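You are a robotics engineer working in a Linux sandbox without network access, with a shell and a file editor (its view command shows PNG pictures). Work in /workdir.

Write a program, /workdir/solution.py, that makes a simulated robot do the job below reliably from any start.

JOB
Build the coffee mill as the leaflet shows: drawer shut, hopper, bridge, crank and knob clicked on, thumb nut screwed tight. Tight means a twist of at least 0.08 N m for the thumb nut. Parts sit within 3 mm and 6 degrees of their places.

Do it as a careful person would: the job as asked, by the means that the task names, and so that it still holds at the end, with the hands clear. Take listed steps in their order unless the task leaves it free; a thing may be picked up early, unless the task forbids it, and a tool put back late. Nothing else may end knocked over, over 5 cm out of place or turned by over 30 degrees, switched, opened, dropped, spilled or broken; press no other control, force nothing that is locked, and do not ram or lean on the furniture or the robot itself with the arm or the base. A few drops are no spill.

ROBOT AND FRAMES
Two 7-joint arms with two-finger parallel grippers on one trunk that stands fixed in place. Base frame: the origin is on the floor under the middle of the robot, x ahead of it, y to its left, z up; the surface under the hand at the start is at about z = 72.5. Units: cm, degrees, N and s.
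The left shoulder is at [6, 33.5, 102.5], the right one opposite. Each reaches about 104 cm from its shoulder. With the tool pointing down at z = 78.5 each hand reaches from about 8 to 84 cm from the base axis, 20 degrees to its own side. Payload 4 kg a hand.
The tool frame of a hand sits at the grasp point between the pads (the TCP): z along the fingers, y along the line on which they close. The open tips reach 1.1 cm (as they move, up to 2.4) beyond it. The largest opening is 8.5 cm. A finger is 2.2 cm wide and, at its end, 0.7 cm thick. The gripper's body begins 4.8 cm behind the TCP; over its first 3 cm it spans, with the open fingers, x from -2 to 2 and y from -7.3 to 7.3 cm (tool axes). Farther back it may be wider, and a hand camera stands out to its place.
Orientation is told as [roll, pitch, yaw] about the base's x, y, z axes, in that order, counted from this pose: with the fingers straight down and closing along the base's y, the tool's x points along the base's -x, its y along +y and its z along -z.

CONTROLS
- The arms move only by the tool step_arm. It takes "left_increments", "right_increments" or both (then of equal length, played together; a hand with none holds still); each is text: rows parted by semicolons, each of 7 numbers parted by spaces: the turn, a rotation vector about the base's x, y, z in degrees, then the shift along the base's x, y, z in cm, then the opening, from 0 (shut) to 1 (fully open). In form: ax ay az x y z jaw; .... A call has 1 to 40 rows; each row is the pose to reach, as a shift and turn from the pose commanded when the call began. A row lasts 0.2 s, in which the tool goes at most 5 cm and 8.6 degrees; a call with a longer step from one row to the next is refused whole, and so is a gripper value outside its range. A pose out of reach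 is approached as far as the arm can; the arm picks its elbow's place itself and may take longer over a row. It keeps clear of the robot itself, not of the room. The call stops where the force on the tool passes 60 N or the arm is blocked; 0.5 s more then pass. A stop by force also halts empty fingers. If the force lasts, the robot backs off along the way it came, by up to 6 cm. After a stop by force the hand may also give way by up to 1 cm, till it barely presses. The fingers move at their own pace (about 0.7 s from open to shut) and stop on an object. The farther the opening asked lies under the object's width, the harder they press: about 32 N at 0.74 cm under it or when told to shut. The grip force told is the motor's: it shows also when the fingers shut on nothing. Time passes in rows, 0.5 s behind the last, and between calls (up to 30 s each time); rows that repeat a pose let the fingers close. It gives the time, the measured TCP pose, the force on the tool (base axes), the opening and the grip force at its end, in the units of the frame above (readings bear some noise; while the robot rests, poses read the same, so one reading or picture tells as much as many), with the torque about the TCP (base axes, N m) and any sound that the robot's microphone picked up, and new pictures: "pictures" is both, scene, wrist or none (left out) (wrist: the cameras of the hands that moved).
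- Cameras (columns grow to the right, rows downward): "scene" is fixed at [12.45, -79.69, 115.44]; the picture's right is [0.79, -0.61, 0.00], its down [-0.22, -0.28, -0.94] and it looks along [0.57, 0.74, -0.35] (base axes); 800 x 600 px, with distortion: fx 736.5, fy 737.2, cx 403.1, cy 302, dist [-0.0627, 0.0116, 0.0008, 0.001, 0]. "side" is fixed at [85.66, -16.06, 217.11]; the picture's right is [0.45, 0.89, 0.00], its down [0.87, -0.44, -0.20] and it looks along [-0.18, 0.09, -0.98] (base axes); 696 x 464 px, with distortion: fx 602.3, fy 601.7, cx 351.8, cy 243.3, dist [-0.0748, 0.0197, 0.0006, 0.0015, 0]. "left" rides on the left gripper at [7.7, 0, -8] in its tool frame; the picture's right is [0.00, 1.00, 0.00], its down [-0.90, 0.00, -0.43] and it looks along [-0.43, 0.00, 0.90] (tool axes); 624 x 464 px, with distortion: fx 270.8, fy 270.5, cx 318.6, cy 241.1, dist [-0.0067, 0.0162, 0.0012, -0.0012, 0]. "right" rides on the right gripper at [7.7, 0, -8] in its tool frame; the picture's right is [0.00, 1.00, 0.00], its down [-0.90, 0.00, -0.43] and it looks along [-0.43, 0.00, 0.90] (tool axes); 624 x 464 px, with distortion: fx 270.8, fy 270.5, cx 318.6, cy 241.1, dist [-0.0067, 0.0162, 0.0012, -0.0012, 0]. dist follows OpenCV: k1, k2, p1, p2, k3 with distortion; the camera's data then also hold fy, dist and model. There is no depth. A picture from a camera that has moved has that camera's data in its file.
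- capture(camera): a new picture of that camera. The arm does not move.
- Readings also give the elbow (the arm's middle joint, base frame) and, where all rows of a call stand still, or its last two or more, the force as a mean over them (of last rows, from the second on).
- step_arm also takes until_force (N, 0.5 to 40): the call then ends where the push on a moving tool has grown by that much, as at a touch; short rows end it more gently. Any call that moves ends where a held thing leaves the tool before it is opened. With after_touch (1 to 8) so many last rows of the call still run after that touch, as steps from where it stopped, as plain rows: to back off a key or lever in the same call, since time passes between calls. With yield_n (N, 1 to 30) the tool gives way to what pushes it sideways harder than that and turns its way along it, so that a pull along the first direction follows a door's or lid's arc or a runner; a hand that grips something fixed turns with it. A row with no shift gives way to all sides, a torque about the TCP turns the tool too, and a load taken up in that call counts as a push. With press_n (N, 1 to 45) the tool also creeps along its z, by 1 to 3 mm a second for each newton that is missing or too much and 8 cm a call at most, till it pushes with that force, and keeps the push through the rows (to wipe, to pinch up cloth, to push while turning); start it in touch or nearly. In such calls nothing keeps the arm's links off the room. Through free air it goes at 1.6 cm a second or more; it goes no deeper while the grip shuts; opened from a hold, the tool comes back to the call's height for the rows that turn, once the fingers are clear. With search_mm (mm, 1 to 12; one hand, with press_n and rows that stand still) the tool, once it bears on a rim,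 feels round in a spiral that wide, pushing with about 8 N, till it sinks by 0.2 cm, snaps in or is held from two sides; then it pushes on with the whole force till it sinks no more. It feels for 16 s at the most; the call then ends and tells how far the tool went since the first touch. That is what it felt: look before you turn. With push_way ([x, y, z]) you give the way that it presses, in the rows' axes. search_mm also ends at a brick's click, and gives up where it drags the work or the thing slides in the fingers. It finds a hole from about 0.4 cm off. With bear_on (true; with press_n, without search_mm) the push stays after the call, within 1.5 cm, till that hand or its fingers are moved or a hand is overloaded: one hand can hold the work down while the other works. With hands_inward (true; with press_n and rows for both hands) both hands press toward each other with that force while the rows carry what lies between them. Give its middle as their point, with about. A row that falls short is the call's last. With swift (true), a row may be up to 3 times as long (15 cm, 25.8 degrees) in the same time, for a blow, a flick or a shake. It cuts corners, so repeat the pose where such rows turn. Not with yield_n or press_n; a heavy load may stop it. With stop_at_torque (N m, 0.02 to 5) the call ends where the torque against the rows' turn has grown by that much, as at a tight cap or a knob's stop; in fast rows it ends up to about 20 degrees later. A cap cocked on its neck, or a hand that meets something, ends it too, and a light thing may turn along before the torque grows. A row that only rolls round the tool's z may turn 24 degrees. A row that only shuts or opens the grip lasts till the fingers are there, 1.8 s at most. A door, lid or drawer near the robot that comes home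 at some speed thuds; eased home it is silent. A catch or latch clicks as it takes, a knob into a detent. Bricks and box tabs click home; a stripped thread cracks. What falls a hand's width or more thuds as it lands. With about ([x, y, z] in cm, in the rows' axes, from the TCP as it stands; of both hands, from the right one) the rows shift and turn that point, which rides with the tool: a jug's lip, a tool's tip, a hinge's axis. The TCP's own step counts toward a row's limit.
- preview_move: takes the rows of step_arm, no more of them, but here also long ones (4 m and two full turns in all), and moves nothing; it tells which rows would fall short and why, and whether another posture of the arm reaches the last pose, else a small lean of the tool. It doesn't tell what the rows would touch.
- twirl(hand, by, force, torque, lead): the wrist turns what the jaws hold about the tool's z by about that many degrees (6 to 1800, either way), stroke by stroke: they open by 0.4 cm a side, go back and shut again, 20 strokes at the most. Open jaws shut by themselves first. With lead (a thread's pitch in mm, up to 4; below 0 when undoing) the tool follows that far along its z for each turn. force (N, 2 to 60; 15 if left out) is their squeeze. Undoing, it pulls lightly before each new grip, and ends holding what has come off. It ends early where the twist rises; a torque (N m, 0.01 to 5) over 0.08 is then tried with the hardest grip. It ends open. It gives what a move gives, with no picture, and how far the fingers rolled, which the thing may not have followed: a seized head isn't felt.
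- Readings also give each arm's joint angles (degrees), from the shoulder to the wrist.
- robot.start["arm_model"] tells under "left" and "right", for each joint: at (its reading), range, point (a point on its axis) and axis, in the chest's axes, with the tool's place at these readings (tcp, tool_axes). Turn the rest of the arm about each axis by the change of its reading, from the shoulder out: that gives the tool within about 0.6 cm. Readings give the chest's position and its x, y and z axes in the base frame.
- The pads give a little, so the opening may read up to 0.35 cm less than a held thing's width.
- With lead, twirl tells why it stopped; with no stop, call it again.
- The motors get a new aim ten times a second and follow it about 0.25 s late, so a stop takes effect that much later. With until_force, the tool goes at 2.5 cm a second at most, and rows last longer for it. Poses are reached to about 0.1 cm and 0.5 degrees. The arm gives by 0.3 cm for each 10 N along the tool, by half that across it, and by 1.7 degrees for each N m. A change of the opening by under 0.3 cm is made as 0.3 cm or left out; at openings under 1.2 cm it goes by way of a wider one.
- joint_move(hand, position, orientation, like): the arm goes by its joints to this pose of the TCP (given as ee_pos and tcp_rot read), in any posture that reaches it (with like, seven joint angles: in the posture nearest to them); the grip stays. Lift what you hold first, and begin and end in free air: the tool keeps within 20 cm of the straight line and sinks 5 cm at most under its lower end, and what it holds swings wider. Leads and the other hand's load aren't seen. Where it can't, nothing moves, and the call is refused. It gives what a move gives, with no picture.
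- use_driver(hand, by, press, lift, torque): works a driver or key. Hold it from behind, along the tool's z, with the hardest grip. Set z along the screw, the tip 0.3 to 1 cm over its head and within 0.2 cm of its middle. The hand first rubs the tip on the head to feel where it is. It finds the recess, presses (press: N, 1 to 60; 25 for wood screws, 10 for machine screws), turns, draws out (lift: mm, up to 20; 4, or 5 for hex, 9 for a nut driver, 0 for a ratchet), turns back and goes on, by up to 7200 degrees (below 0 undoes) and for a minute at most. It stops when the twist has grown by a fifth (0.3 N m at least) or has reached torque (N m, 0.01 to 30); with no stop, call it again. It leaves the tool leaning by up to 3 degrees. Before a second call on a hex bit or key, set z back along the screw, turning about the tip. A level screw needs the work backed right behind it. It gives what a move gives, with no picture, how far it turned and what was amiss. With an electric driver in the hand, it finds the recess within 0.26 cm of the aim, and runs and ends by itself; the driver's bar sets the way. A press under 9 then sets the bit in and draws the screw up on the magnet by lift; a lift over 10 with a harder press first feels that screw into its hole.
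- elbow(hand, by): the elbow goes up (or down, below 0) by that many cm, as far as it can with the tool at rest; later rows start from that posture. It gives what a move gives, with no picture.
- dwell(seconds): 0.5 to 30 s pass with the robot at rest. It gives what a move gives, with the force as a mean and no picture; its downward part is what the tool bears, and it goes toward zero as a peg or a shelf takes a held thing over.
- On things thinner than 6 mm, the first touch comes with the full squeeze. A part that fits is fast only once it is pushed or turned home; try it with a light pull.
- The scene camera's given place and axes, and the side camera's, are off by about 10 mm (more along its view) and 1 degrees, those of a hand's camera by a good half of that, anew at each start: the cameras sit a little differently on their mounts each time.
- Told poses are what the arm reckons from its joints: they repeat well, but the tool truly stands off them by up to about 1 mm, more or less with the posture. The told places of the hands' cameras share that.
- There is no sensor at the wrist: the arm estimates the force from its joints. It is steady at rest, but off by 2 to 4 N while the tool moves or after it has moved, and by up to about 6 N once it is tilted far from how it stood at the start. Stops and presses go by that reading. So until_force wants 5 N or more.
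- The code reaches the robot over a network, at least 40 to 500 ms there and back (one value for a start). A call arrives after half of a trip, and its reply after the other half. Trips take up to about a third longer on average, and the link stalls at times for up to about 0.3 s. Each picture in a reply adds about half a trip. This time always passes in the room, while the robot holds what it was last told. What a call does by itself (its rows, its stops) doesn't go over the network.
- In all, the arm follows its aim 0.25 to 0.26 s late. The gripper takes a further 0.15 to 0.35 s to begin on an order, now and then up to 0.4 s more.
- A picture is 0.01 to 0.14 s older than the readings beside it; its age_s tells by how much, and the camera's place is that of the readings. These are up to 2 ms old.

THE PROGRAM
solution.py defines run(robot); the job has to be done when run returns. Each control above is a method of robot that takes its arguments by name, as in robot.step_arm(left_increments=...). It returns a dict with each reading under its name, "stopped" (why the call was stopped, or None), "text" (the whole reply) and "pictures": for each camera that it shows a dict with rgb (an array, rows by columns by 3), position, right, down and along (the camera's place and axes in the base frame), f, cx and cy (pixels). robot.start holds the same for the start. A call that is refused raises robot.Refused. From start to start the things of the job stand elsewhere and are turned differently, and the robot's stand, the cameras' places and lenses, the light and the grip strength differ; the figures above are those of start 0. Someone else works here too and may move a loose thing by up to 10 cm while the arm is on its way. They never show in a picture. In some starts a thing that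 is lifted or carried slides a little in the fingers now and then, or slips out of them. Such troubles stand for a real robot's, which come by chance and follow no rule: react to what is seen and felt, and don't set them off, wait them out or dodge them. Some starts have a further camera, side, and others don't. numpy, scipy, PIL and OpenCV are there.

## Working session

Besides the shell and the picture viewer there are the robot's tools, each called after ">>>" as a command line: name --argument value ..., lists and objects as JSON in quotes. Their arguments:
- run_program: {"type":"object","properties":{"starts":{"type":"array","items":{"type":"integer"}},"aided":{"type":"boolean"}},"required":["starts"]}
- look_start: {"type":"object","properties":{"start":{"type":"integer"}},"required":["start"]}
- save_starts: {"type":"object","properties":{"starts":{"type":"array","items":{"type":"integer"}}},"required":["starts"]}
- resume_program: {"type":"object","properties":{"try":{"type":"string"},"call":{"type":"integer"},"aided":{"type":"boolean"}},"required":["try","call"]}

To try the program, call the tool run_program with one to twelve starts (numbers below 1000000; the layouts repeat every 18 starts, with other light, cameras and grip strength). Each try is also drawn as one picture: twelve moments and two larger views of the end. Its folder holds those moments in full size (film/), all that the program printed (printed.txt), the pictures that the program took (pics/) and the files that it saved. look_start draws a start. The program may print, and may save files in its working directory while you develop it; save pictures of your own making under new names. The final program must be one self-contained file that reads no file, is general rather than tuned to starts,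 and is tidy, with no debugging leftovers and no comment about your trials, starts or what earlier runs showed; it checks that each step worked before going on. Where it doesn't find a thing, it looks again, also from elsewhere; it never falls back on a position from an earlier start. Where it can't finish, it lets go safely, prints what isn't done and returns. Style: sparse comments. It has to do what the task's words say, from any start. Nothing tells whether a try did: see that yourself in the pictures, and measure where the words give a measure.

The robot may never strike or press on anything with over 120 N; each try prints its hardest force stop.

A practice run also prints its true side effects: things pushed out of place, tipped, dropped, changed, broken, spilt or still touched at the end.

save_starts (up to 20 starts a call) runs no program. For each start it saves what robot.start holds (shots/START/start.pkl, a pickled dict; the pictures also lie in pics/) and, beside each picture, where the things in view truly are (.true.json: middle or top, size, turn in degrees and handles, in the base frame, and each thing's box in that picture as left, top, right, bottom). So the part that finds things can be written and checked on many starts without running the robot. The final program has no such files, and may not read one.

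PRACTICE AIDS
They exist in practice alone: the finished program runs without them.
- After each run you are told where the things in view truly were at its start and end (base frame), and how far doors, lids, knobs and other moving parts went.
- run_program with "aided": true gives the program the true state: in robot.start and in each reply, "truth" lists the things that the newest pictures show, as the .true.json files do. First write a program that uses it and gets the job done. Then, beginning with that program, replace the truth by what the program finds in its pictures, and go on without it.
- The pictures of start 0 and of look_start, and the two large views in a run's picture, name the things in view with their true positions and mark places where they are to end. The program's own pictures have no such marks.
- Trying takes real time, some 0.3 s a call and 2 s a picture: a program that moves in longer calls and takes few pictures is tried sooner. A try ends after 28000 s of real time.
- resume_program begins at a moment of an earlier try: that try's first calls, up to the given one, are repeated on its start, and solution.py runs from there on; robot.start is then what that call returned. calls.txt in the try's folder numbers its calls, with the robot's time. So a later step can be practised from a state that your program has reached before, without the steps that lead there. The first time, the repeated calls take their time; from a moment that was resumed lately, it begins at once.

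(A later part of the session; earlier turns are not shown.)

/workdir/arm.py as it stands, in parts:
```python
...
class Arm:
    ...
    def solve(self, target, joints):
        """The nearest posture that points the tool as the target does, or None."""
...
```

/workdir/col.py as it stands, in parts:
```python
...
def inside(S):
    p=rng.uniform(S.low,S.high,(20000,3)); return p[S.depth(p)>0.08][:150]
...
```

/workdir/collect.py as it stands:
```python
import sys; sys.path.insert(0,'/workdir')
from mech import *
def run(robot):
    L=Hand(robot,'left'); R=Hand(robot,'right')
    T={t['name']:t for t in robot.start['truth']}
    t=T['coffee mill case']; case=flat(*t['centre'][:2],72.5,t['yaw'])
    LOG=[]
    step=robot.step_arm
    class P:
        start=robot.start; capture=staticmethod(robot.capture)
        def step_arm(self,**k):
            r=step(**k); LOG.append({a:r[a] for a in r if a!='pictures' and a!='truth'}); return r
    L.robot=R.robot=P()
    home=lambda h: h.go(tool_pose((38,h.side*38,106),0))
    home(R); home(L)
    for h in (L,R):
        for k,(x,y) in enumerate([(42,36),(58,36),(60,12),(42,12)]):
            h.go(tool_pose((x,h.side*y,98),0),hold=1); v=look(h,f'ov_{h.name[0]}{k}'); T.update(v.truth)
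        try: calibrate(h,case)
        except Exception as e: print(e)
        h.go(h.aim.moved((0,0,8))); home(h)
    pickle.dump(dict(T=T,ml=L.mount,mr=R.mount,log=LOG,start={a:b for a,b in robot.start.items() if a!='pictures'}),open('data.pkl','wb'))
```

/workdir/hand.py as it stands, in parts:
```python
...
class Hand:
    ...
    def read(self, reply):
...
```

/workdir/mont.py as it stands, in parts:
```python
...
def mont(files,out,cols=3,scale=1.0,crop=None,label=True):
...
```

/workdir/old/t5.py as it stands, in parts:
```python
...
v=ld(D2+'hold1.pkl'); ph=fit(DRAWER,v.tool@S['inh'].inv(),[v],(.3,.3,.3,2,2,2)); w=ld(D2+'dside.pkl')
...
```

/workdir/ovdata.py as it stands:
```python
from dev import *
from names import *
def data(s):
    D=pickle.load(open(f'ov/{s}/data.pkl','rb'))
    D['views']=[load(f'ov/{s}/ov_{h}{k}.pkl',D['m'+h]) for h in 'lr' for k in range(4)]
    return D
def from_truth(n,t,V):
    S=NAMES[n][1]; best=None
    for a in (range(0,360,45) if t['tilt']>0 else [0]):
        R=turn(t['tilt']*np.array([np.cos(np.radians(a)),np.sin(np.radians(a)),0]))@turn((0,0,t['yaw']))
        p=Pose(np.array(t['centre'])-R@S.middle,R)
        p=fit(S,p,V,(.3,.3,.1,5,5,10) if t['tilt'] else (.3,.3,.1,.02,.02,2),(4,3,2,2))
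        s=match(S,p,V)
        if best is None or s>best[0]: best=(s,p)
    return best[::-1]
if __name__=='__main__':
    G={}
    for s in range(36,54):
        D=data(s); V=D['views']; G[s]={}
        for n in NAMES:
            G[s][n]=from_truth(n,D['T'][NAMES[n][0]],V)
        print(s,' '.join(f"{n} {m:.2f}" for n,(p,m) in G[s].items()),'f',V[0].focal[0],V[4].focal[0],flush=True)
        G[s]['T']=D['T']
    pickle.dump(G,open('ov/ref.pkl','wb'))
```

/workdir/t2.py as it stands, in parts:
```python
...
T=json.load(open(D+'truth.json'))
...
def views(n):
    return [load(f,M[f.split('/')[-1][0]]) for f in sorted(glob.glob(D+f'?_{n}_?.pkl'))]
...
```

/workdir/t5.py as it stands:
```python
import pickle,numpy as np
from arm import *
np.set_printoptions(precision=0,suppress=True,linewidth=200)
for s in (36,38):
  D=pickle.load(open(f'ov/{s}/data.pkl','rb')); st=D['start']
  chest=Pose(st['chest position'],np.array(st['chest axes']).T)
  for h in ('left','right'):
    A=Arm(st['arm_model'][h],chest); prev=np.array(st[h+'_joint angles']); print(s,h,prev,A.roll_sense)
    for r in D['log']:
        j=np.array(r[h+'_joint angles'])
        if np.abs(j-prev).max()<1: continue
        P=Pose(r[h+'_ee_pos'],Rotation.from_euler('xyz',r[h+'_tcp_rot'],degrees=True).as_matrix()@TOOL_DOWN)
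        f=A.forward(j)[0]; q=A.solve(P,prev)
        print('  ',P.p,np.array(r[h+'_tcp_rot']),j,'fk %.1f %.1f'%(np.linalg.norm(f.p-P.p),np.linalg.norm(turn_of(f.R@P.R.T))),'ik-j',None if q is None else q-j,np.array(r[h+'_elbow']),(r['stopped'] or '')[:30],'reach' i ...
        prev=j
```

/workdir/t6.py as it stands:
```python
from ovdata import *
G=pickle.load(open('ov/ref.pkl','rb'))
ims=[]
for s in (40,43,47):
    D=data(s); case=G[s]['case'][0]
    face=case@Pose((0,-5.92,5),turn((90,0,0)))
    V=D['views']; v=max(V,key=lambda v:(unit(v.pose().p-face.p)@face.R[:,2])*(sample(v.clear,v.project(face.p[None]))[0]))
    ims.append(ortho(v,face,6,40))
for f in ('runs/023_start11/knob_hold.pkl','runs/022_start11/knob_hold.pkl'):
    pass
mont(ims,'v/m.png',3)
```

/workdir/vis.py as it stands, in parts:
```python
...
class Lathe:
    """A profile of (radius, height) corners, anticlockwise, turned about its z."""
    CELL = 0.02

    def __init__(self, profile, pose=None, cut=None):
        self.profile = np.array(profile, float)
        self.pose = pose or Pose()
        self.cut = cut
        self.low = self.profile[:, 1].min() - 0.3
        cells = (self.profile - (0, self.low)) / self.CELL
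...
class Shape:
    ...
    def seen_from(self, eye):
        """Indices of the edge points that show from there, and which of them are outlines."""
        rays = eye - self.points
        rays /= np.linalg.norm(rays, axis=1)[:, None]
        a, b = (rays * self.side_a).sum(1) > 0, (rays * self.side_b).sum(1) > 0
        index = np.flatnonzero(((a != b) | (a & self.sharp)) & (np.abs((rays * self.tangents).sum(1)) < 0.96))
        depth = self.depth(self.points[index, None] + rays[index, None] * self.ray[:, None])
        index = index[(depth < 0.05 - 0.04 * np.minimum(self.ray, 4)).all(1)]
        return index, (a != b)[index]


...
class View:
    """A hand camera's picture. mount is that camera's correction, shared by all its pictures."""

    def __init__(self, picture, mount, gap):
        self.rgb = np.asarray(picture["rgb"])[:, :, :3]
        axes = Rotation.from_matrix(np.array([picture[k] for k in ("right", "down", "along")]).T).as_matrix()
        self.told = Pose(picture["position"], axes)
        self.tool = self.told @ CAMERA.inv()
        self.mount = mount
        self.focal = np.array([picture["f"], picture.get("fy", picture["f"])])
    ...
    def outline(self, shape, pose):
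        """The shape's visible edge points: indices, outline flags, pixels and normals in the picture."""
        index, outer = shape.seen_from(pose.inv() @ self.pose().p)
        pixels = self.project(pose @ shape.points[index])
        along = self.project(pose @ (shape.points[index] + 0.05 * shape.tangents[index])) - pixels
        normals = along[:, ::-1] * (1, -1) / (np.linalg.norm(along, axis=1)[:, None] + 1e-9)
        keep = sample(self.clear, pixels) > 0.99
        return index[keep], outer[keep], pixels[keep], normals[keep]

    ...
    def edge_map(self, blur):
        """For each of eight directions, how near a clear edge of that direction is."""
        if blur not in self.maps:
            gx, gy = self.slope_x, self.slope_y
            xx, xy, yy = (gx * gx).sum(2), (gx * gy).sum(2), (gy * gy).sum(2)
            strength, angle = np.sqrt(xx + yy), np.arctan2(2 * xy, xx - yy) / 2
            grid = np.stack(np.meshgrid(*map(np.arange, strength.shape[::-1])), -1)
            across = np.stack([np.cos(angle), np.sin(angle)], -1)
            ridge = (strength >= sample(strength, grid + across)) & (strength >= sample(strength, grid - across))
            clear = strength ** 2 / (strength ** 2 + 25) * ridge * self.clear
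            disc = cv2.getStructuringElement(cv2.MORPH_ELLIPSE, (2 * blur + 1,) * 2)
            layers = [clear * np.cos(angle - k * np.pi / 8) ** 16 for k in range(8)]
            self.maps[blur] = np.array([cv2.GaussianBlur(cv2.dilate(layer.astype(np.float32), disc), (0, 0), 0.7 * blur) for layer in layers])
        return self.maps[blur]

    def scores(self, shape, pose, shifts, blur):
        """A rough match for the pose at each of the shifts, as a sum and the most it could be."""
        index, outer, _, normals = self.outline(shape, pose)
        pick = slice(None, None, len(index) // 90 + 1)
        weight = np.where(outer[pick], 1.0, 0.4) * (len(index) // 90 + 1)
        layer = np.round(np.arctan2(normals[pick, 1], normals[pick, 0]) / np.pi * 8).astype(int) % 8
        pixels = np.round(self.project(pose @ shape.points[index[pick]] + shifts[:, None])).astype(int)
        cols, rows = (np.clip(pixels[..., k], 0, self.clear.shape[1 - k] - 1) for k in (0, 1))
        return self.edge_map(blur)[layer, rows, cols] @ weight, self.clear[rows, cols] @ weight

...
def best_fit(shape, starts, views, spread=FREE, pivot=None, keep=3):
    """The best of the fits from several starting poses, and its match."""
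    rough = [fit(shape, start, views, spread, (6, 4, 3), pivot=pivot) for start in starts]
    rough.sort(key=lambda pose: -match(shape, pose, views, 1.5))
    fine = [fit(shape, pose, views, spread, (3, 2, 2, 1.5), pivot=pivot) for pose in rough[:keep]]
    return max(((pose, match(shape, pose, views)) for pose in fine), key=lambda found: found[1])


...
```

View /workdir/v/m.png

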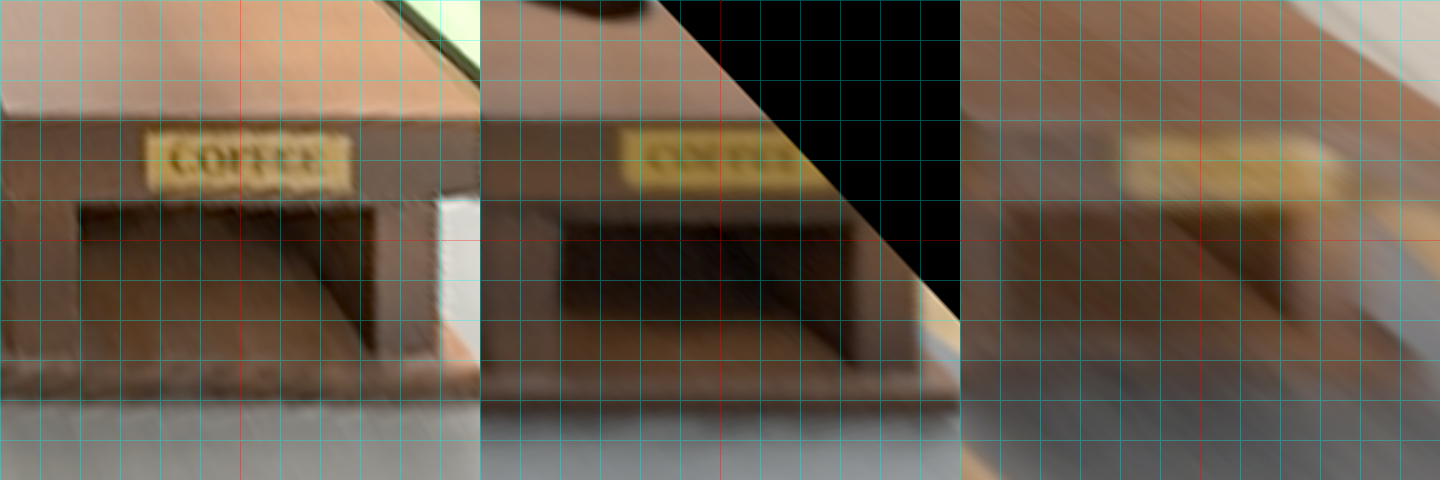

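```bash
mkdir -p /workdir/src && cd /workdir/src && cat > a_geometry.py <<'EOF'
"""Builds the coffee mill. Parts are found by matching their outlines in the hand cameras' pictures."""
import copy
from functools import lru_cache

import cv2
import numpy as np
from scipy.spatial.transform import Rotation

TABLE = 72.5
UP = np.array([0.0, 0.0, 1.0])
TOOL_DOWN = np.diag([-1.0, 1.0, -1.0])


class Trouble(Exception):
    pass


# ---------------------------------------------------------------- geometry

def turn(vector):
    return cv2.Rodrigues(np.radians(np.asarray(vector, float)))[0]


def turn_of(matrix):
    return np.degrees(Rotation.from_matrix(matrix).as_rotvec())


def norm(v):
    return np.linalg.norm(v, axis=-1)


def unit(v):
    return np.asarray(v, float) / max(norm(v), 1e-9)


def wrap(angle, period=360.0):
    return (angle + period / 2) % period - period / 2


def swing(a, b):
    """The shortest turn that takes direction a to direction b."""
    axis = np.cross(a, b)
    return unit(axis) * np.degrees(np.arctan2(norm(axis), a @ b))


def grid(*axes):
    return np.stack(np.meshgrid(*axes, indexing="ij"), -1).reshape(-1, len(axes))


def span(reach, step):
    return np.arange(-round(reach / step), round(reach / step) + 1) * step


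class Pose:
    def __init__(self, p=(0, 0, 0), R=None):
        self.p = np.array(p, float)
        self.R = np.eye(3) if R is None else np.array(R, float)

    def __matmul__(self, other):
        if isinstance(other, Pose):
            return Pose(self.p + self.R @ other.p, self.R @ other.R)
        return np.asarray(other, float) @ self.R.T + self.p

    def inv(self):
        return Pose(-self.R.T @ self.p, self.R.T)

    def moved(self, shift):
        return Pose(self.p + shift, self.R)

    def raised(self, height):
        return self.moved(UP * height)

    def backed(self, distance):
        return self.moved(-distance * self.R[:, 2])

    def turned(self, vector, pivot):
        return Pose(pivot, turn(vector)) @ self.moved(-np.asarray(pivot, float))

    @property
    def yaw(self):
        return np.degrees(np.arctan2(self.R[1, 0] - self.R[0, 1], self.R[0, 0] + self.R[1, 1]))

    @property
    def tilt(self):
        return np.degrees(np.arccos(np.clip(self.R[2, 2], -1, 1)))


def flat(x, y, z, yaw=0.0):
    return Pose((x, y, z), turn((0, 0, yaw)))


def spin(angle):
    return flat(0, 0, 0, angle)


def tool_pose(p, yaw=0.0, lean=(0, 0, 0)):
    return Pose(p, turn(lean) @ turn((0, 0, yaw)) @ TOOL_DOWN)
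EOF
cat > b_shapes.py <<'EOF'
from a_geometry import *


# ---------------------------------------------------------------- shapes

class Block:
    """With cut, a solid is a hollow that is open in that direction."""

    def __init__(self, x, y, z, cut=None):
        self.low, self.high = np.array([x, y, z], float).T
        self.corners = grid(x, y, z)
        self.cut = cut

    def depth(self, points):
        return np.minimum(points - self.low, self.high - points).min(-1)

    def skin(self, step):
        points = grid(*(np.linspace(a, b, int(np.ceil((b - a) / step)) + 1) for a, b in zip(self.low, self.high)))
        return points[self.depth(points) < 0.01]

    def edges(self, step):
        axes = np.eye(3)
        for k in range(3):
            i, j = (k + 1) % 3, (k + 2) % 3
            count = max(1, round((self.high[k] - self.low[k]) / step))
            for a, b in grid((-1, 1), (-1, 1)):
                p = np.zeros((count, 3))
                p[:, k] = self.low[k] + (np.arange(count) + 0.5) / count * (self.high[k] - self.low[k])
                p[:, i] = (self.high if a > 0 else self.low)[i]
                p[:, j] = (self.high if b > 0 else self.low)[j]
                yield p, axes[k], a * axes[i], b * axes[j], True


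class Lathe:
    """A profile of (radius, height) corners, anticlockwise, turned about its z."""
    CELL = 0.02

    def __init__(self, profile, pose=None, cut=None):
        self.profile = np.array(profile, float)
        self.pose = pose or Pose()
        self.cut = cut
        self.corners = np.concatenate([self.pose.p + self.ring(np.arange(16) * np.pi / 8, r, z) for r, z in profile])
        self.low = self.profile[:, 1].min() - 0.3
        cells = np.round((self.profile - (0, self.low)) / self.CELL).astype(np.int32)
        inner = cv2.fillPoly(np.zeros(cells.max(0)[::-1] + 16, np.uint8), [cells], 1)
        self.field = self.CELL * (cv2.distanceTransform(inner, cv2.DIST_L2, 3) - cv2.distanceTransform(1 - inner, cv2.DIST_L2, 3))

    def ring(self, angle, r, z):
        return np.stack(np.broadcast_arrays(r * np.cos(angle), r * np.sin(angle), z), -1) @ self.pose.R.T

    def depth(self, points):
        q = self.pose.inv() @ points
        cells = np.array([q[..., 2] - self.low, np.hypot(q[..., 0], q[..., 1])]) / self.CELL + 0.5
        rows, cols = (np.clip(c, 0, size - 1) for c, size in zip(cells, self.field.shape))
        return self.field[rows.astype(int), cols.astype(int)] - self.CELL * np.hypot(cells[0] - rows, cells[1] - cols)

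    def edges(self, step):
        runs = np.roll(self.profile, -1, 0) - self.profile
        normals = runs[:, ::-1] * (1, -1) / norm(runs)[:, None]
        for k, (r, z) in enumerate(self.profile):
            if r > 0:
                count = max(12, round(2 * np.pi * r / step))
                a = np.arange(count) * 2 * np.pi / count
                yield (self.pose.p + self.ring(a, r, z), self.ring(a + np.pi / 2, 1, 0), self.ring(a, *normals[k - 1]),
                       self.ring(a, *normals[k]), normals[k - 1] @ normals[k] < 0.7)
            length = norm(runs[k])
            if normals[k, 0] > 0.05 and length > 0.15 and not self.cut:
                count, half = max(1, round(length / step)), np.pi / 48
                a = np.repeat(np.arange(48) * 2 * half, count)
                along = self.profile[k] + np.tile((np.arange(count) + 0.5) / count, 48)[:, None] * runs[k]
                yield (self.pose.p + self.ring(a, *along.T), self.ring(a, *runs[k] / length), self.ring(a - half, *normals[k]),
                       self.ring(a + half, *normals[k]), False)


def tube(inner, outer, low, high, x=0.0, cut=None):
    return Lathe([(inner, low), (outer, low), (outer, high), (inner, high)], Pose((x, 0, 0)), cut)


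class Shape:
    def __init__(self, colour, step, *solids):
        self.colour, self.solids, self.sights = colour, solids, {}
        columns = []
        for solid in solids:
            for p, tangent, a, b, sharp in solid.edges(step):
                if solid.cut:
                    a, b = (np.where((u @ solid.cut > 0.1)[..., None], u, -u) for u in (a, b))
                columns.append([np.broadcast_to(v, p.shape) for v in (p, tangent, a, b)] + [np.full(len(p), sharp)])
        columns = [np.concatenate(c) for c in zip(*columns)]
        surface = np.abs(self.depth(columns[0])) < 0.035
        self.points, self.tangents, self.side_a, self.side_b, self.sharp = (c[surface] for c in columns)
        self.low, self.high = self.points.min(0), self.points.max(0)
        self.middle, self.radius = (self.low + self.high) / 2, norm(self.high - self.low) / 2
        self.ray = np.arange(0.1, 2 * self.radius, step * 0.6)
        cloud = np.random.default_rng(0).uniform(self.low, self.high, (3000, 3))
        self.inside = cloud[self.depth(cloud) > 0.06][:40]

    def depth(self, points):
        """How far inside the points are; below zero outside."""
        depth = self.solids[0].depth(points)
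        for s in self.solids[1:]:
            if s.cut:
                depth = np.minimum(depth, -np.maximum(s.depth(points), s.depth(points - s.cut)))
            else:
                depth = np.maximum(depth, s.depth(points))
        return depth

    def seen_from(self, eye, grain):
        """Indices of the edge points that show from there, and which of them are outlines."""
        key = (grain, *np.round(unit(eye - self.middle) / grain), round(np.log(norm(eye - self.middle)) / grain / 3))
        if key not in self.sights:
            rays = (eye - self.points) / norm(eye - self.points)[:, None]
            a, b = (rays * self.side_a).sum(1) > 0, (rays * self.side_b).sum(1) > 0
            index = np.flatnonzero(((a != b) | (a & self.sharp)) & (np.abs((rays * self.tangents).sum(1)) < 0.96))
            depth = self.depth(self.points[index, None] + rays[index, None] * self.ray[:, None])
            index = index[(depth < 0.05 - 0.04 * np.minimum(self.ray, 4)).all(1)]
            self.sights[key] = index, (a != b)[index]
        return self.sights[key]


# Colours as bounds on log(red / green), log(blue / green) and log(green).
BRASS = (-0.1, -3.0, 3.0), (0.7, -0.55, 6.0)
IRON = (-0.2, -0.36, 0.0), (0.22, 0.2, 4.75)
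WALNUT = (0.2, -0.65, 0.0), (0.7, -0.05, 5.3)
BEECH = (0.08, -0.75, 3.8), (0.45, -0.2, 6.0)
GREEN = (-0.35, -0.45, 4.2), (-0.06, -0.05, 6.0)
CREAM = (-0.05, -0.28, 4.6), (0.15, 0.05, 6.0)

LID = Shape(WALNUT, 0.3, Block((-5.92, 5.92), (-5.92, 5.92), (6.15, 8.2)))
CASE = Shape(WALNUT, 0.4, *LID.solids, Block((-5.4, 5.4), (-5.4, 5.4), (1.1, 6.2)), Block((-6.5, 6.5), (-5.4, 6.5), (0.0, 1.2)),
             Block((-3.77, 3.77), (-5.4, 4.5), (1.2, 5.2), cut=(0, -1, 0)), tube(0, 2.18, 6.2, 8.2, cut=(0, 0, 1)))
DRAWER = Shape(BEECH, 0.35, Block((-3.7, 3.7), (-0.1, 8.8), (0.0, 3.72)), Block((-3.3, 3.3), (-0.05, 8.8), (0.38, 3.72), cut=(0, 0.6, 0.6)),
               Block((-3.35, 3.35), (8.78, 9.2), (0.2, 3.54)), Block((-4.34, 4.34), (-0.76, -0.06), (0.0, 4.35)),
               Lathe([(0, 0.7), (0.4, 0.7), (0.4, 1.5), (1.0, 1.85), (1.0, 2.55), (0.7, 2.9), (0, 2.9)], Pose((0, 0, 2.2), turn((90, 0, 0)))))
RING = Shape(IRON, 0.2, Lathe([(1.44, 0), (1.82, 0), (2.03, 0.21), (2.03, 3.0), (1.62, 3.0)]))
SPINDLE = Shape(IRON, 0.2, Lathe([(0, 0), (0.2, 0), (0.33, 0.15), (0.33, 0.95), (1.25, 0.95), (1.25, 1.65), (0.55, 3.5), (0.49, 3.5),
                                  (0.49, 8.9), (0.37, 8.9), (0.37, 10.2), (0.29, 10.2), (0.29, 11.0), (0.19, 11.15), (0, 11.15)]))
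HOPPER = Shape(BRASS, 0.3, Lathe([(2.12, 0), (2.98, 0), (2.98, 0.21), (2.5, 0.26), (2.5, 1.1), (2.95, 1.4), (3.61, 1.9), (4.1, 2.5),
                                  (4.34, 3.2), (4.43, 4.0), (4.25, 4.0), (4.12, 3.2), (3.85, 2.55), (3.36, 2.0), (2.12, 1.24)]))
BRIDGE = Shape(IRON, 0.2, tube(0.63, 1.07, 0.74, 2.08),
               Block((-4.91, -0.8), (-0.68, 0.68), (0.76, 1.18)), Block((0.8, 4.91), (-0.68, 0.68), (0.76, 1.18)),
               Block((-4.91, -4.56), (-0.68, 0.68), (0, 0.86)), Block((4.56, 4.91), (-0.68, 0.68), (0, 0.86)))
COLLAR = Shape(BRASS, 0.15, tube(0.63, 1.45, 0, 0.8))
CRANK = Shape(IRON, 0.2, tube(0.48, 0.96, 0, 1.17), Block((0.7, 7.3), (-0.57, 0.57), (0.38, 0.8)), tube(0, 0.78, 0.07, 1.02, 7.7),
              Lathe([(0, 0.8), (0.32, 0.8), (0.32, 2.08), (0.22, 2.2), (0, 2.2)], Pose((7.7, 0, 0))))
NUT = Shape(BRASS, 0.15, Lathe([(0.33, 0), (1.17, 0), (1.17, 1.14), (0.87, 1.14), (0.8, 1.44), (0.47, 1.7), (0, 1.8), (0, 0.9), (0.33, 0.9)]))
KNOB = Shape(BEECH, 0.15, Lathe([(0.42, 0), (0.86, 0), (0.86, 1.4), (1.13, 1.7), (1.31, 2.05), (1.34, 2.5), (1.2, 2.9), (0.9, 3.25),
                                 (0.45, 3.44), (0, 3.5), (0, 1.3), (0.42, 1.3)]))
BOARDS = [Shape(colour, 1.0, Block((-11, 11), (-15, 15), (0, 0.8))) for colour in (CREAM, GREEN)]
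LABEL = grid(span(2.2, 0.4), [-6.0], (6.7, 7.1, 7.5))

OPEN = 8.5
CAMERA = Pose((7.7, 0.0, -8.02), turn((0, -25.5, 0)) @ turn((0, 0, 90)))


def tip_reach(gap):
    return np.sqrt(5.7 ** 2 - (gap / 2 - 0.6) ** 2) - 3.28


def finger_blocks(gap):
    half, tip = gap / 2, tip_reach(gap)
    finger = [(1.1, half + 0.75, tip - 1.5, tip), (1.1, half + 1.35, tip - 4.4, tip - 1.5), (1.9, max(half + 3.2, 6.0), -7.8, tip - 4.4)]
    return [Block((-x, x), sorted((side * half, side * y)), z) for x, y, *z in finger for side in (1, -1)]


@lru_cache(None)
def hand_points(gap):
    """Points on the hand in the tool's frame, and the room that each needs."""
    body = [Block((-2.2, 2.2), (-6.0, 6.0), (-10.3, -4.8)), Block((-3.8, 3.8), (-3.8, 3.8), (-30, -7.8)),
            Block((3.8, 10), (-1.3, 1.3), (-11.5, -8.2)), Block((-6, -3.5), (-2, 2), (-12, -8.3)), Block((3, 7.5), (-4.6, 4.6), (-17, -14.5))]
    fingers = finger_blocks(gap)
    near, far = np.concatenate([b.skin(0.6) for b in fingers[:4]]), np.concatenate([b.skin(1.4) for b in fingers[4:] + body])
    return np.concatenate([near, far]), np.concatenate([np.full(len(near), 0.05), np.full(len(far), 0.6)])
EOF
cat > c_vision.py <<'EOF'
from b_shapes import *


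# ---------------------------------------------------------------- pictures

def sample(image, pixels):
    spots = pixels.reshape(-1, 2).astype(np.float32)
    values = cv2.remap(image, np.resize(spots, (len(spots) // 512 + 1, 512, 2)), None, cv2.INTER_LINEAR)
    return values.reshape(-1, *image.shape[2:])[:len(spots)].reshape(*pixels.shape[:-1], *image.shape[2:])


class View:
    """A hand camera's picture. mount is that camera's correction, shared by all its pictures."""

    def __init__(self, picture, mount, gap):
        axes = Rotation.from_matrix(np.array([picture[k] for k in ("right", "down", "along")]).T).as_matrix()
        self.told = Pose(picture["position"], axes)
        self.tool = self.told @ CAMERA.inv()
        self.mount = mount
        self.focal = np.array([picture["f"], picture.get("fy", picture["f"])])
        self.centre = np.array([picture["cx"], picture["cy"]])
        self.dist = picture.get("dist", np.zeros(5))
        smooth = cv2.GaussianBlur(np.asarray(picture["rgb"], np.float32)[:, :, :3], (0, 0), 0.7)
        self.slope_x = cv2.Sobel(smooth, -1, 1, 0, scale=1 / 8)
        self.slope_y = cv2.Sobel(smooth, -1, 0, 1, scale=1 / 8)
        self.tint = np.log(smooth + 8) @ np.float32([[1, 0, 0], [-1, -1, 1], [0, 1, 0]])
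        self.maps = {}
        self.clear = np.pad(np.ones(np.subtract(smooth.shape[:2], 8), np.float32), 4)
        self.cover(finger_blocks(gap) + [Block((-2.2, 2.2), (-6, 6), (-7.8, -4.8))], self.tool, 3)

    def cover(self, solids, pose, border):
        for solid in solids:
            if not solid.cut:
                hull = cv2.convexHull(np.round(self.project(pose @ solid.corners)).astype(np.int32))
                cv2.fillConvexPoly(self.clear, hull, 0)
                cv2.polylines(self.clear, [hull], True, 0, 2 * border)

    def without(self, things):
        """The same view with these (shape, pose) pairs masked out."""
        twin = copy.copy(self)
        twin.clear = self.clear.copy()
        for shape, pose in things:
            twin.cover(shape.solids, pose, 2)
        return twin

    def in_tool(self):
        twin = copy.copy(self)
        twin.told, twin.tool = CAMERA, Pose()
        return twin

    def pose(self, extra=0.0):
        d = self.mount + extra
        return self.told @ Pose(d[:3], turn(d[3:]))

    def project(self, points, extra=0.0):
        q = self.pose(extra).inv() @ points
        depth = np.maximum(q[..., 2], 0.3)
        x, y = np.clip(q[..., 0] / depth, -5, 5), np.clip(q[..., 1] / depth, -5, 5)
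        k1, k2, p1, p2, k3 = self.dist
        r2 = np.minimum(x * x + y * y, 2.5)
        gain = 1 + r2 * (k1 + r2 * (k2 + r2 * k3))
        bent = (x * gain + 2 * p1 * x * y + p2 * (r2 + 2 * x * x), y * gain + 2 * p2 * x * y + p1 * (r2 + 2 * y * y))
        return np.stack(bent, -1) * self.focal + self.centre

    def cells(self, points):
        pixels = np.round(self.project(points)).astype(int)
        return tuple(np.clip(pixels[..., 1 - k], 0, self.clear.shape[k] - 1) for k in (0, 1))

    def coloured(self, colour, points):
        """For each point, whether it shows in that colour, and whether it shows at all."""
        if colour not in self.maps:
            self.maps[colour] = cv2.inRange(self.tint, *colour) > 0
        cells = self.cells(points)
        return np.array([self.maps[colour][cells] * self.clear[cells], self.clear[cells]])

    def outline(self, shape, pose, grain=0.02):
        """The shape's visible edge points: indices, outline flags, pixels and normals in the picture."""
        index, outer = shape.seen_from(pose.inv() @ self.pose().p, grain)
        pixels = self.project(pose @ shape.points[index])
        along = self.project(pose @ (shape.points[index] + 0.05 * shape.tangents[index])) - pixels
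        return index, outer, pixels, along[:, ::-1] * (1, -1) / (norm(along)[:, None] + 1e-9)

    def edge_map(self, blur):
        """For each of eight directions, how near a clear edge of that direction is."""
        if blur not in self.maps:
            gx, gy = self.slope_x, self.slope_y
            xx, xy, yy = (gx * gx).sum(2), (gx * gy).sum(2), (gy * gy).sum(2)
            strength, angle = np.sqrt(xx + yy), np.arctan2(2 * xy, xx - yy) / 2
            pixels = np.stack(np.meshgrid(*map(np.arange, strength.shape[::-1])), -1)
            across = np.stack([np.cos(angle), np.sin(angle)], -1)
            ridge = (strength >= sample(strength, pixels + across)) & (strength >= sample(strength, pixels - across))
            edges = strength ** 2 / (strength ** 2 + 25) * ridge
            disc = cv2.getStructuringElement(cv2.MORPH_ELLIPSE, (2 * blur + 1,) * 2)
            layers = [cv2.dilate(np.float32(edges * np.cos(angle - k * np.pi / 8) ** 16), disc) for k in range(8)]
            self.maps[blur] = np.float16([cv2.GaussianBlur(layer, (0, 0), 0.7 * blur) for layer in layers])
        return self.maps[blur]

    def scores(self, shape, pose, shifts, blur):
        """A rough match for the pose at each of the shifts, as a sum and the most it could be."""
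        index, outer, _, normals = self.outline(shape, pose, 0.03 * blur)
        stride = len(index) // 70 + 1
        weight = np.where(outer[::stride], 1.0, 0.4) * stride
        layer = np.round(np.arctan2(normals[::stride, 1], normals[::stride, 0]) / np.pi * 8).astype(int) % 8
        rows, cols = self.cells(pose @ shape.points[index[::stride]] + shifts[:, None])
        clear = self.clear[rows, cols]
        return (self.edge_map(blur)[layer, rows, cols] * clear) @ weight, clear @ weight

    def find_edges(self, shape, pose, reach):
        """For each visible edge point: the offset of the likeliest edge in the picture, how clear that is, and the point's weight."""
        index, outer, pixels, normals = self.outline(shape, pose)
        offsets = span(np.ceil(reach) + 1, 0.5)
        spots = pixels[:, None] + normals[:, None] * offsets[:, None]
        gx, gy, nx, ny = sample(self.slope_x, spots), sample(self.slope_y, spots), *normals.T[:, :, None, None]
        strength, along = norm(gx * nx + gy * ny), norm(gx * ny - gy * nx)
        straight = strength ** 2 / (strength ** 2 + along ** 2 + 1e-3)
        peak = np.zeros(strength.shape, bool)
        peak[:, 1:-1] = (strength[:, 1:-1] >= strength[:, :-2]) & (strength[:, 1:-1] > strength[:, 2:])
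        clear = strength ** 2 / (strength ** 2 + 25) * straight ** 3 * peak * sample(self.clear, spots)
        best = np.clip((clear * strength ** 0.3 * np.exp(-(offsets / reach) ** 2)).argmax(1), 2, len(offsets) - 3)
        rows = np.arange(len(best))
        a, b, c = (strength[rows, best + k] for k in (-2, 0, 2))
        offset = offsets[best] + np.clip((a - c) / (2 * np.minimum(a - 2 * b + c, -1e-3)), -0.5, 0.5)
        weight = np.where(outer, 1.0, 0.45) * (sample(self.clear, pixels) > 0.99)
        return shape.points[index], pixels, normals, offset, clear[rows, best], weight


# How far a fit may stray: cm along, and degrees about, x, y and z.
FREE = (3.0, 3.0, 3.0, 30.0, 30.0, 30.0)
LEVEL = (3.0, 3.0, 0.002, 0.02, 0.02, 30.0)
GRIPPED = (0.3, 0.02, 0.3, 0.2, 4.0, 0.2)
MOUNT = (0.5, 0.5, 0.7, 0.7, 0.7, 0.7)


def fit(shape, start, views, spread=FREE, reaches=(6, 4, 3, 2, 2, 1.5), pivot=None, calibrate=False):
    """Moves the shape's edges onto those in the pictures; calibrate corrects the camera's mount as well."""
    size = 12 if calibrate else 6
    prior = 1 / np.concatenate([spread, MOUNT])[:size] ** 2
    steps = (np.eye(12) * np.tile([0.01] * 3 + [0.1] * 3, 2))[:size]
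    pivot = start @ shape.middle if pivot is None else pivot
    strayed = np.concatenate([np.zeros(6), views[0].mount])

    def placed(d):
        return start.turned(d[3:6], pivot).moved(d[:3])

    for reach in reaches:
        pose, nearby = placed(strayed), [placed(strayed + d) for d in steps]
        rows = []
        for view in views:
            points, pixels, normals, offset, clear, weight = view.find_edges(shape, pose, reach)
            slopes = [((view.project(near @ points, d[6:]) - pixels) * normals).sum(1) / d.sum() for near, d in zip(nearby, steps)]
            rows.append((np.array(slopes).T, offset, clear * weight))
        slopes, offset, clear = (np.concatenate(c) for c in zip(*rows))
        change = np.zeros(size)
        for width in (reach, reach * 0.6, reach * 0.4, reach * 0.3):
            weight = clear / (1 + ((offset - slopes @ change) / width) ** 2) ** 2 / (0.5 * reach) ** 2
            change = np.linalg.solve((slopes.T * weight) @ slopes + np.diag(prior), slopes.T @ (weight * offset) - prior * strayed[:size])
        strayed[:size] += change
        views[0].mount[:] = strayed[6:]
    return placed(strayed)


def colour_share(colour, points, views):
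    hits, shown = sum(view.coloured(colour, points).sum(-1) for view in views)
    return hits / (shown + 5)


def likeness(shape, points, views):
    return np.clip(0.3 + 1.4 * colour_share(shape.colour, points, views), 0, 1)


def match(shape, pose, views, slack=1.0):
    """The share of the shape's outline that the pictures bear out, lessened where its colour is wrong."""
    *_, offset, clear, weight = (np.concatenate(c) for c in zip(*(view.find_edges(shape, pose, 2 * slack) for view in views)))
    share = (weight * clear * np.exp(-(offset / slack) ** 2 / 2)).sum() / (weight.sum() + 8)
    return share * likeness(shape, pose @ shape.inside, views)


def best_fit(shape, starts, views, spread=FREE, pivot=None):
    """The best of the fits from several starting poses, and its match."""
    rough = [fit(shape, start, views, spread, (5, 4, 3), pivot) for start in starts]
    rough.sort(key=lambda pose: -match(shape, pose, views, 1.5))
    fine = [fit(shape, pose, views, spread, (3, 2, 2, 1.5), pivot) for pose in rough[:3]]
    return max(((pose, match(shape, pose, views)) for pose in fine), key=lambda found: found[1])


def search(shape, poses, shifts, views, blur, count, apart):
    """The likeliest few of the poses, each tried at all the shifts, that lie apart."""
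    found = []
    for pose in poses:
        middles = pose @ shape.middle + shifts
        showing = [view for view in views if view.clear[view.cells(middles)].any()]
        colour = likeness(shape, pose @ shape.inside[:12] + shifts[:, None], showing) if showing else np.zeros(1)
        likely = colour > 0.5
        if likely.any():
            hits, most = np.sum([view.scores(shape, pose, shifts[likely], blur) for view in showing], 0)
            score = hits / (most + 15) * colour[likely]
            found += [(score[k], pose.moved(shifts[likely][k])) for k in np.argsort(-score)[:8]]
    best, corners = [], grid(*zip(shape.low, shape.high))
    for _, pose in sorted(found, key=lambda item: -item[0]):
        if len(best) < count and all(norm(pose @ corners - other @ corners).max() > apart for other in best):
            best.append(pose)
    return best
EOF
cd /workdir && mkdir -p old2 && mv dev.py ovdata.py col.py t2.py t4.py t5.py t6.py r1.py refine.py mech.py hand.py arm.py collect.py names.py shapes.py old2/ 
cat > conv.py <<'EOF'
import pickle,vis
G=pickle.load(open('ov/ref.pkl','rb'))
pickle.dump({s:{n:((v[0].p,v[0].R,v[1]) if n!='T' else v) for n,v in g.items()} for s,g in G.items()},open('ov/ref2.pkl','wb'))
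EOF
python conv.py; mv vis.py conv.py old2/
cat > dev.py <<'EOF'
import sys; sys.path[:0]=['/workdir/src','/workdir']
import pickle,glob,time
from c_vision import *
from mont import mont
np.set_printoptions(precision=2,suppress=True,linewidth=200)
NAMES={'case':('coffee mill case',CASE),'drawer':('grounds drawer',DRAWER),'ring':('burr ring',RING),'spindle':('burr spindle',SPINDLE),'hopper':('bean hopper',HOPPER),'bridge':('bearing bridge',BRIDGE),'collar':('notched collar',COLLAR),'crank':('mill crank',CRANK),'nut':('thumb nut',NUT),'knob':('crank knob',KNOB)}
def ld(f,mount=None):
    P=pickle.load(open(f,'rb')); v=View(P,P['mount'] if mount is None else mount,P['gap']); v.name=f; v.rgb=P['rgb']; v.gap=P['gap']
    v.truth={t['name']:t for t in P.get('truth') or []}; return v
def data(s,cal=True):
    D=pickle.load(open(f'ov/{s}/data.pkl','rb'))
    if not cal: D['ml']=np.zeros(6); D['mr']=np.zeros(6)
    D['views']=[ld(f'ov/{s}/ov_{h}{k}.pkl',D['m'+h]) for h in 'lr' for k in range(4)]
    G=pickle.load(open('ov/ref2.pkl','rb'))[s]
    D['ref']={n:Pose(*G[n][:2]) for n in NAMES}
    return D
def draw(v,items,half=None,out=450,centre=None,mask=True):
    if items or centre is not None:
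        px=v.project(items[0][1]@items[0][0].points) if items else None
        c=(px.min(0)+px.max(0))/2 if centre is None else v.project(np.array(centre))
        h=half or max(px.max(0)-px.min(0))*0.6+4
    else: c,h=np.array([312,232]),312
    if half==312: c=np.array([312,232])
    s=out/(2*h)
    M=np.array([[s,0,out/2-s*c[0]],[0,s,out/2-s*c[1]]])
    im=cv2.warpAffine(np.ascontiguousarray(v.rgb[:,:,::-1]),M,(out,out),flags=cv2.INTER_CUBIC)
    im=(255*(im/255.)**0.7).astype(np.uint8)
    if mask:
        m=cv2.warpAffine(v.clear,M,(out,out))>0.5
        cs,_=cv2.findContours(m.astype(np.uint8),cv2.RETR_LIST,cv2.CHAIN_APPROX_NONE); cv2.drawContours(im,cs,-1,(255,128,0),1)
    for shape,pose in items:
        idx,outer,px,n=v.outline(shape,pose)
        for q,o in zip(np.clip(px*s+M[:,2],-99,9999),outer):
            cv2.circle(im,(int(q[0]*16),int(q[1]*16)),16,(0,0,255) if o else (255,255,0),-1,cv2.LINE_AA,4)
    return im
EOF
cat > t.py <<'EOF'
from dev import *
F=['ov/36/ov_r2.pkl','runs/017_start11/ring_hold.pkl','runs/018_start11/hopper_hold.pkl','runs/019_start11/collar_hold.pkl','runs/017_start11/spindle_hold.pkl','runs/020_start11/crank_hold.pkl']
mont([draw(ld(f),[],out=624)[80:-80] for f in F],'v/m.png',3)
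EOF
python t.py
```

```text
(no output)
```

View /workdir/v/m.png

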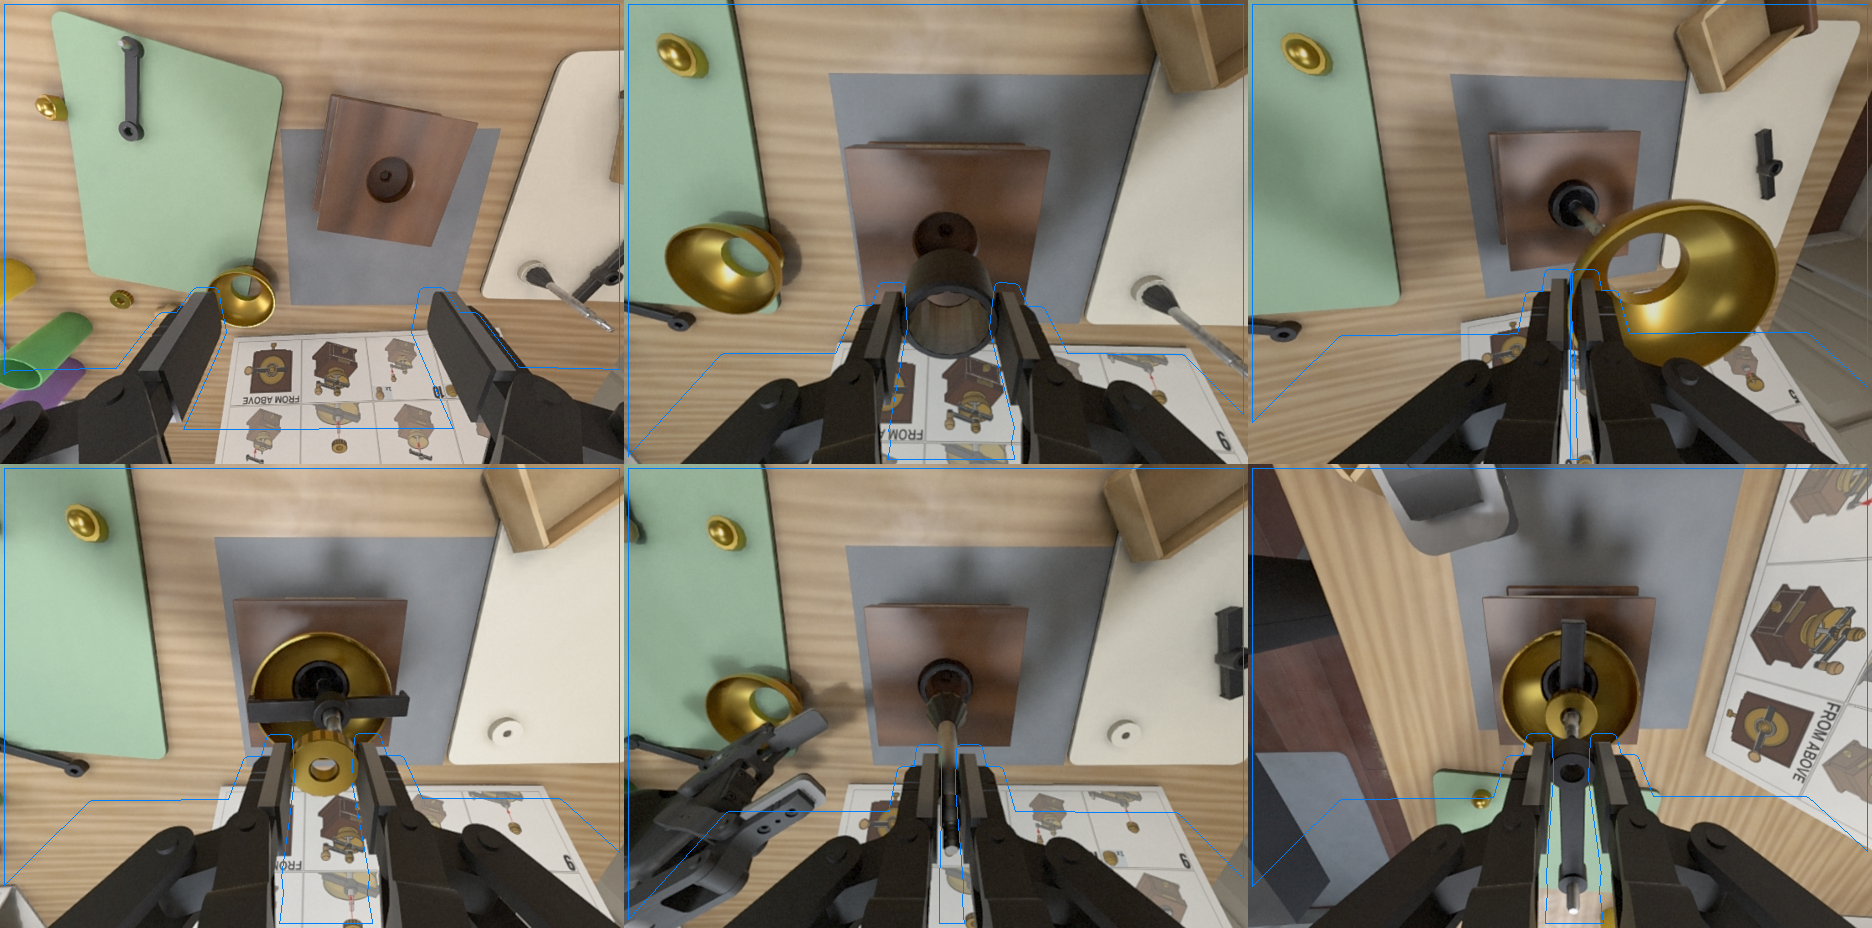

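```bash
cd /workdir && python - <<'EOF'
import re
p='src/c_vision.py'; s=open(p).read()
old=s[s.index("        self.cover(finger_blocks(gap)"):s.index("    def in_tool")]
new='''        half, tip = gap / 2, tip_reach(gap)
        link = [(x, y, z) for x in (-1.4, 1.4) for y, z in ((half, tip - 3.8), (half + 2.2, tip - 4.3), (half / 2 + 4.8, -6.8), (0, -6.8))]
        for corners in [block.corners for block in finger_blocks(gap)[:4]] + [link, np.multiply(link, (1, -1, 1))]:
            self.cover(self.tool @ corners)

    def cover(self, corners):
        hull = cv2.convexHull(np.round(self.project(corners)).astype(np.int32))
        cv2.polylines(cv2.fillConvexPoly(self.clear, hull, 0), [hull], True, 0, 5)

    def without(self, things):
        """The same view with these (shape, pose) pairs masked out."""
        twin = copy.copy(self)
        twin.clear = self.clear.copy()
        for shape, pose in things:
            for solid in shape.solids:
                if not solid.cut:
                    twin.cover(pose @ solid.corners)
        return twin

'''
open(p,'w').write(s.replace(old,new))
EOF
cat > t.py <<'EOF'
from dev import *
F=['ov/36/ov_r2.pkl','ov/51/ov_l2.pkl','runs/017_start11/ring_hold.pkl','runs/018_start11/hopper_hold.pkl','runs/019_start11/collar_hold.pkl']
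v=ld('runs/020_start11/crank_hold.pkl')
mont([draw(ld(f),[],out=624)[300:-80] for f in F]+[cv2.resize(v.rgb[230:330,280:380,::-1],(244,244),interpolation=cv2.INTER_CUBIC)*2],'v/m.png',3)
EOF
python t.py
```

```text
(no output)
```

View /workdir/v/m.png

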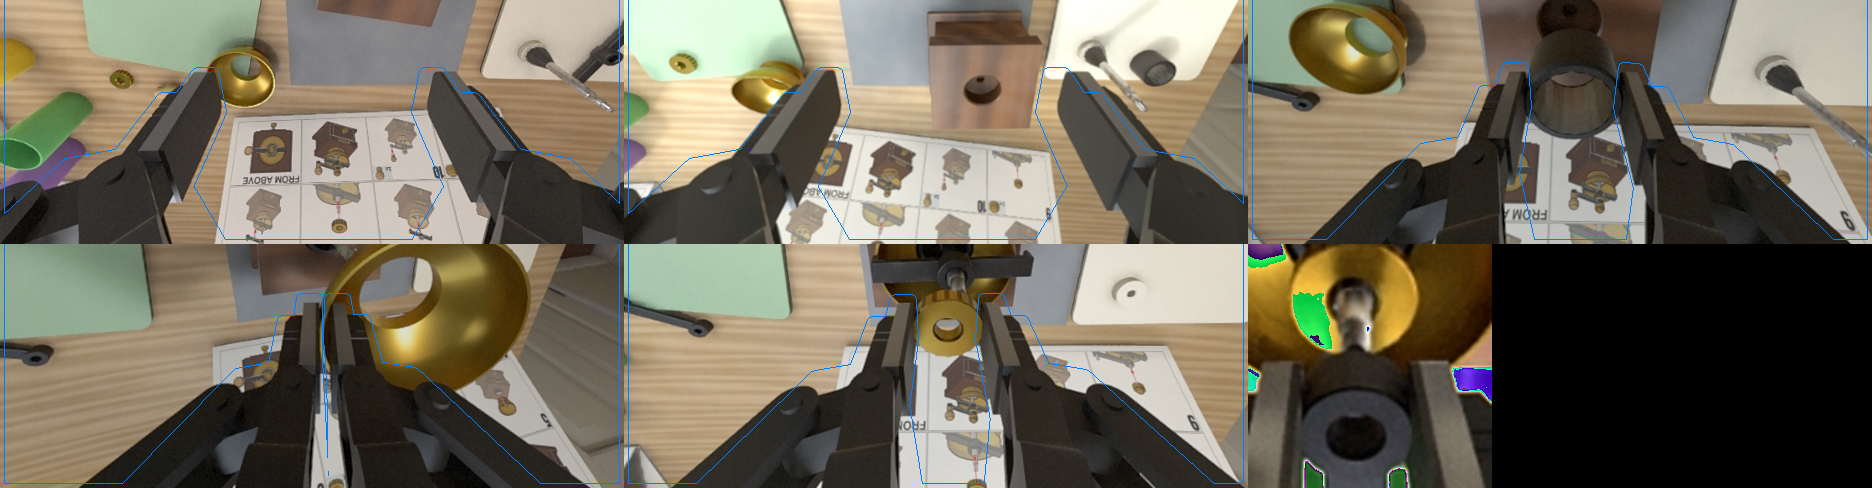

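```bash
cd /workdir && sed -i 's|(half / 2 + 4.8, -6.8)|(half / 3 + 5.7, -6.8)|' src/c_vision.py && cat > t.py <<'EOF'
from dev import *
def resting(shape,R):
    return Pose((0,0,0),R).moved(-R@shape.middle*(1,1,0)-UP*(shape.points@R.T)[:,2].min())
def detect(shape,rests,views,area,count=5):
    poses=[flat(x,y,TABLE+0.4)@rest for rest in rests for x,y in area]
    rough=search(shape,poses,grid(np.arange(-4.5,5),np.arange(-4.5,5),[0]),views,4,count+3,max(2,shape.radius*0.6))
    found=[]
    for pose in rough:
        mid=pose@shape.middle
        turns=span(10,2.5 if shape.radius>10 else 5) if len(rests)>1 else [0]
        best=search(shape,[pose.turned((0,0,a),mid) for a in turns],grid(span(1,.25),span(1,.25),(-.4,.4)),views,2,1,0)
        if best:
            p=fit(shape,best[0],views,(1,1,.2,2,2,10),(3,2,2))
            found.append((p,match(shape,p,views)))
    return sorted(found,key=lambda f:-f[1])
E=np.eye(3)
def rests(shape,R,period,step): return [spin(a)@resting(shape,R) for a in np.arange(0,period,step)]
SPEC={'case':(CASE,rests(CASE,E,90,10)),'hopper':(HOPPER,[resting(HOPPER,E)]),'drawer':(DRAWER,rests(DRAWER,E,360,15)),'spindle':(SPINDLE,[resting(SPINDLE,E).raised(.5)]),'ring':(RING,[resting(RING,E)]),
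'bridge':(BRIDGE,rests(BRIDGE,E,180,15)),'crank':(CRANK,rests(CRANK,E,360,15)),'collar':(COLLAR,[resting(COLLAR,E)]),'nut':(NUT,[resting(NUT,E)]),'knob':(KNOB,rests(KNOB,turn((0,78,0)),360,30))}
area=grid(np.arange(30,90,10),np.arange(-55,60,10))
for s in map(int,sys.argv[1:]):
    D=data(s); V=D['views']; out=[]
    for n,(shape,R) in SPEC.items():
        t=time.time(); W=V
        if n=='case': W=data(s,False)['views']
        F=detect(shape,R,W,area)
        ref=D['ref'][n]@shape.middle
        d=[norm((p@shape.middle-ref)[:2]) for p,m in F]
        wrong=max([m for (p,m),e in zip(F,d) if e>2]+[0])
        out.append(f"{n[:3]} {'XX' if d[0]>1.2 else ''}{d[0]:.1f} {F[0][1]:.2f}/{wrong:.2f} {time.time()-t:.0f}s")
        V=[v.without([(shape,D['ref'][n])]) for v in V]
    print(s,' | '.join(out),flush=True)
EOF
export OMP_NUM_THREADS=1; python t.py 36 37 & python t.py 38 39; wait
```

```text
38 cas 0.1 0.45/0.27 13s | hop 0.0 0.57/0.20 3s | dra 0.0 0.49/0.33 14s | spi 0.1 0.59/0.24 1s | rin 0.0 0.68/0.16 0s | bri 0.0 0.56/0.34 6s | cra 0.0 0.56/0.40 6s | col 0.0 0.69/0.38 0s | nut 0.0 0.64/0.31 0s | kno XX53.4 0.49/0.49 3s
36 cas 0.9 0.39/0.26 15s | hop 0.0 0.56/0.21 3s | dra 0.0 0.58/0.33 15s | spi 0.0 0.60/0.32 1s | rin 0.1 0.44/0.36 1s | bri 0.0 0.57/0.38 7s | cra 0.0 0.69/0.42 6s | col 0.0 0.67/0.31 0s | nut 0.0 0.48/0.20 0s | kno 0.3 0.36/0.26 3s
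39 cas 0.5 0.38/0.18 9s | hop 0.0 0.64/0.15 3s | dra 0.0 0.58/0.40 9s | spi 0.0 0.61/0.34 1s | rin 0.0 0.68/0.24 1s | bri 0.0 0.51/0.33 5s | cra 0.1 0.55/0.41 6s | col 0.0 0.71/0.37 0s | nut 0.0 0.76/0.16 0s | kno 0.2 0.32/0.20 3s
37 cas 0.2 0.40/0.33 9s | hop 0.2 0.41/0.25 3s | dra 0.0 0.48/0.31 10s | spi 0.1 0.55/0.29 1s | rin 0.0 0.52/0.31 0s | bri 0.1 0.44/0.27 4s | cra 0.1 0.45/0.25 5s | col 0.1 0.54/0.32 0s | nut 0.1 0.48/0.22 0s | kno XX64.5 0.39/0.39 3s
```

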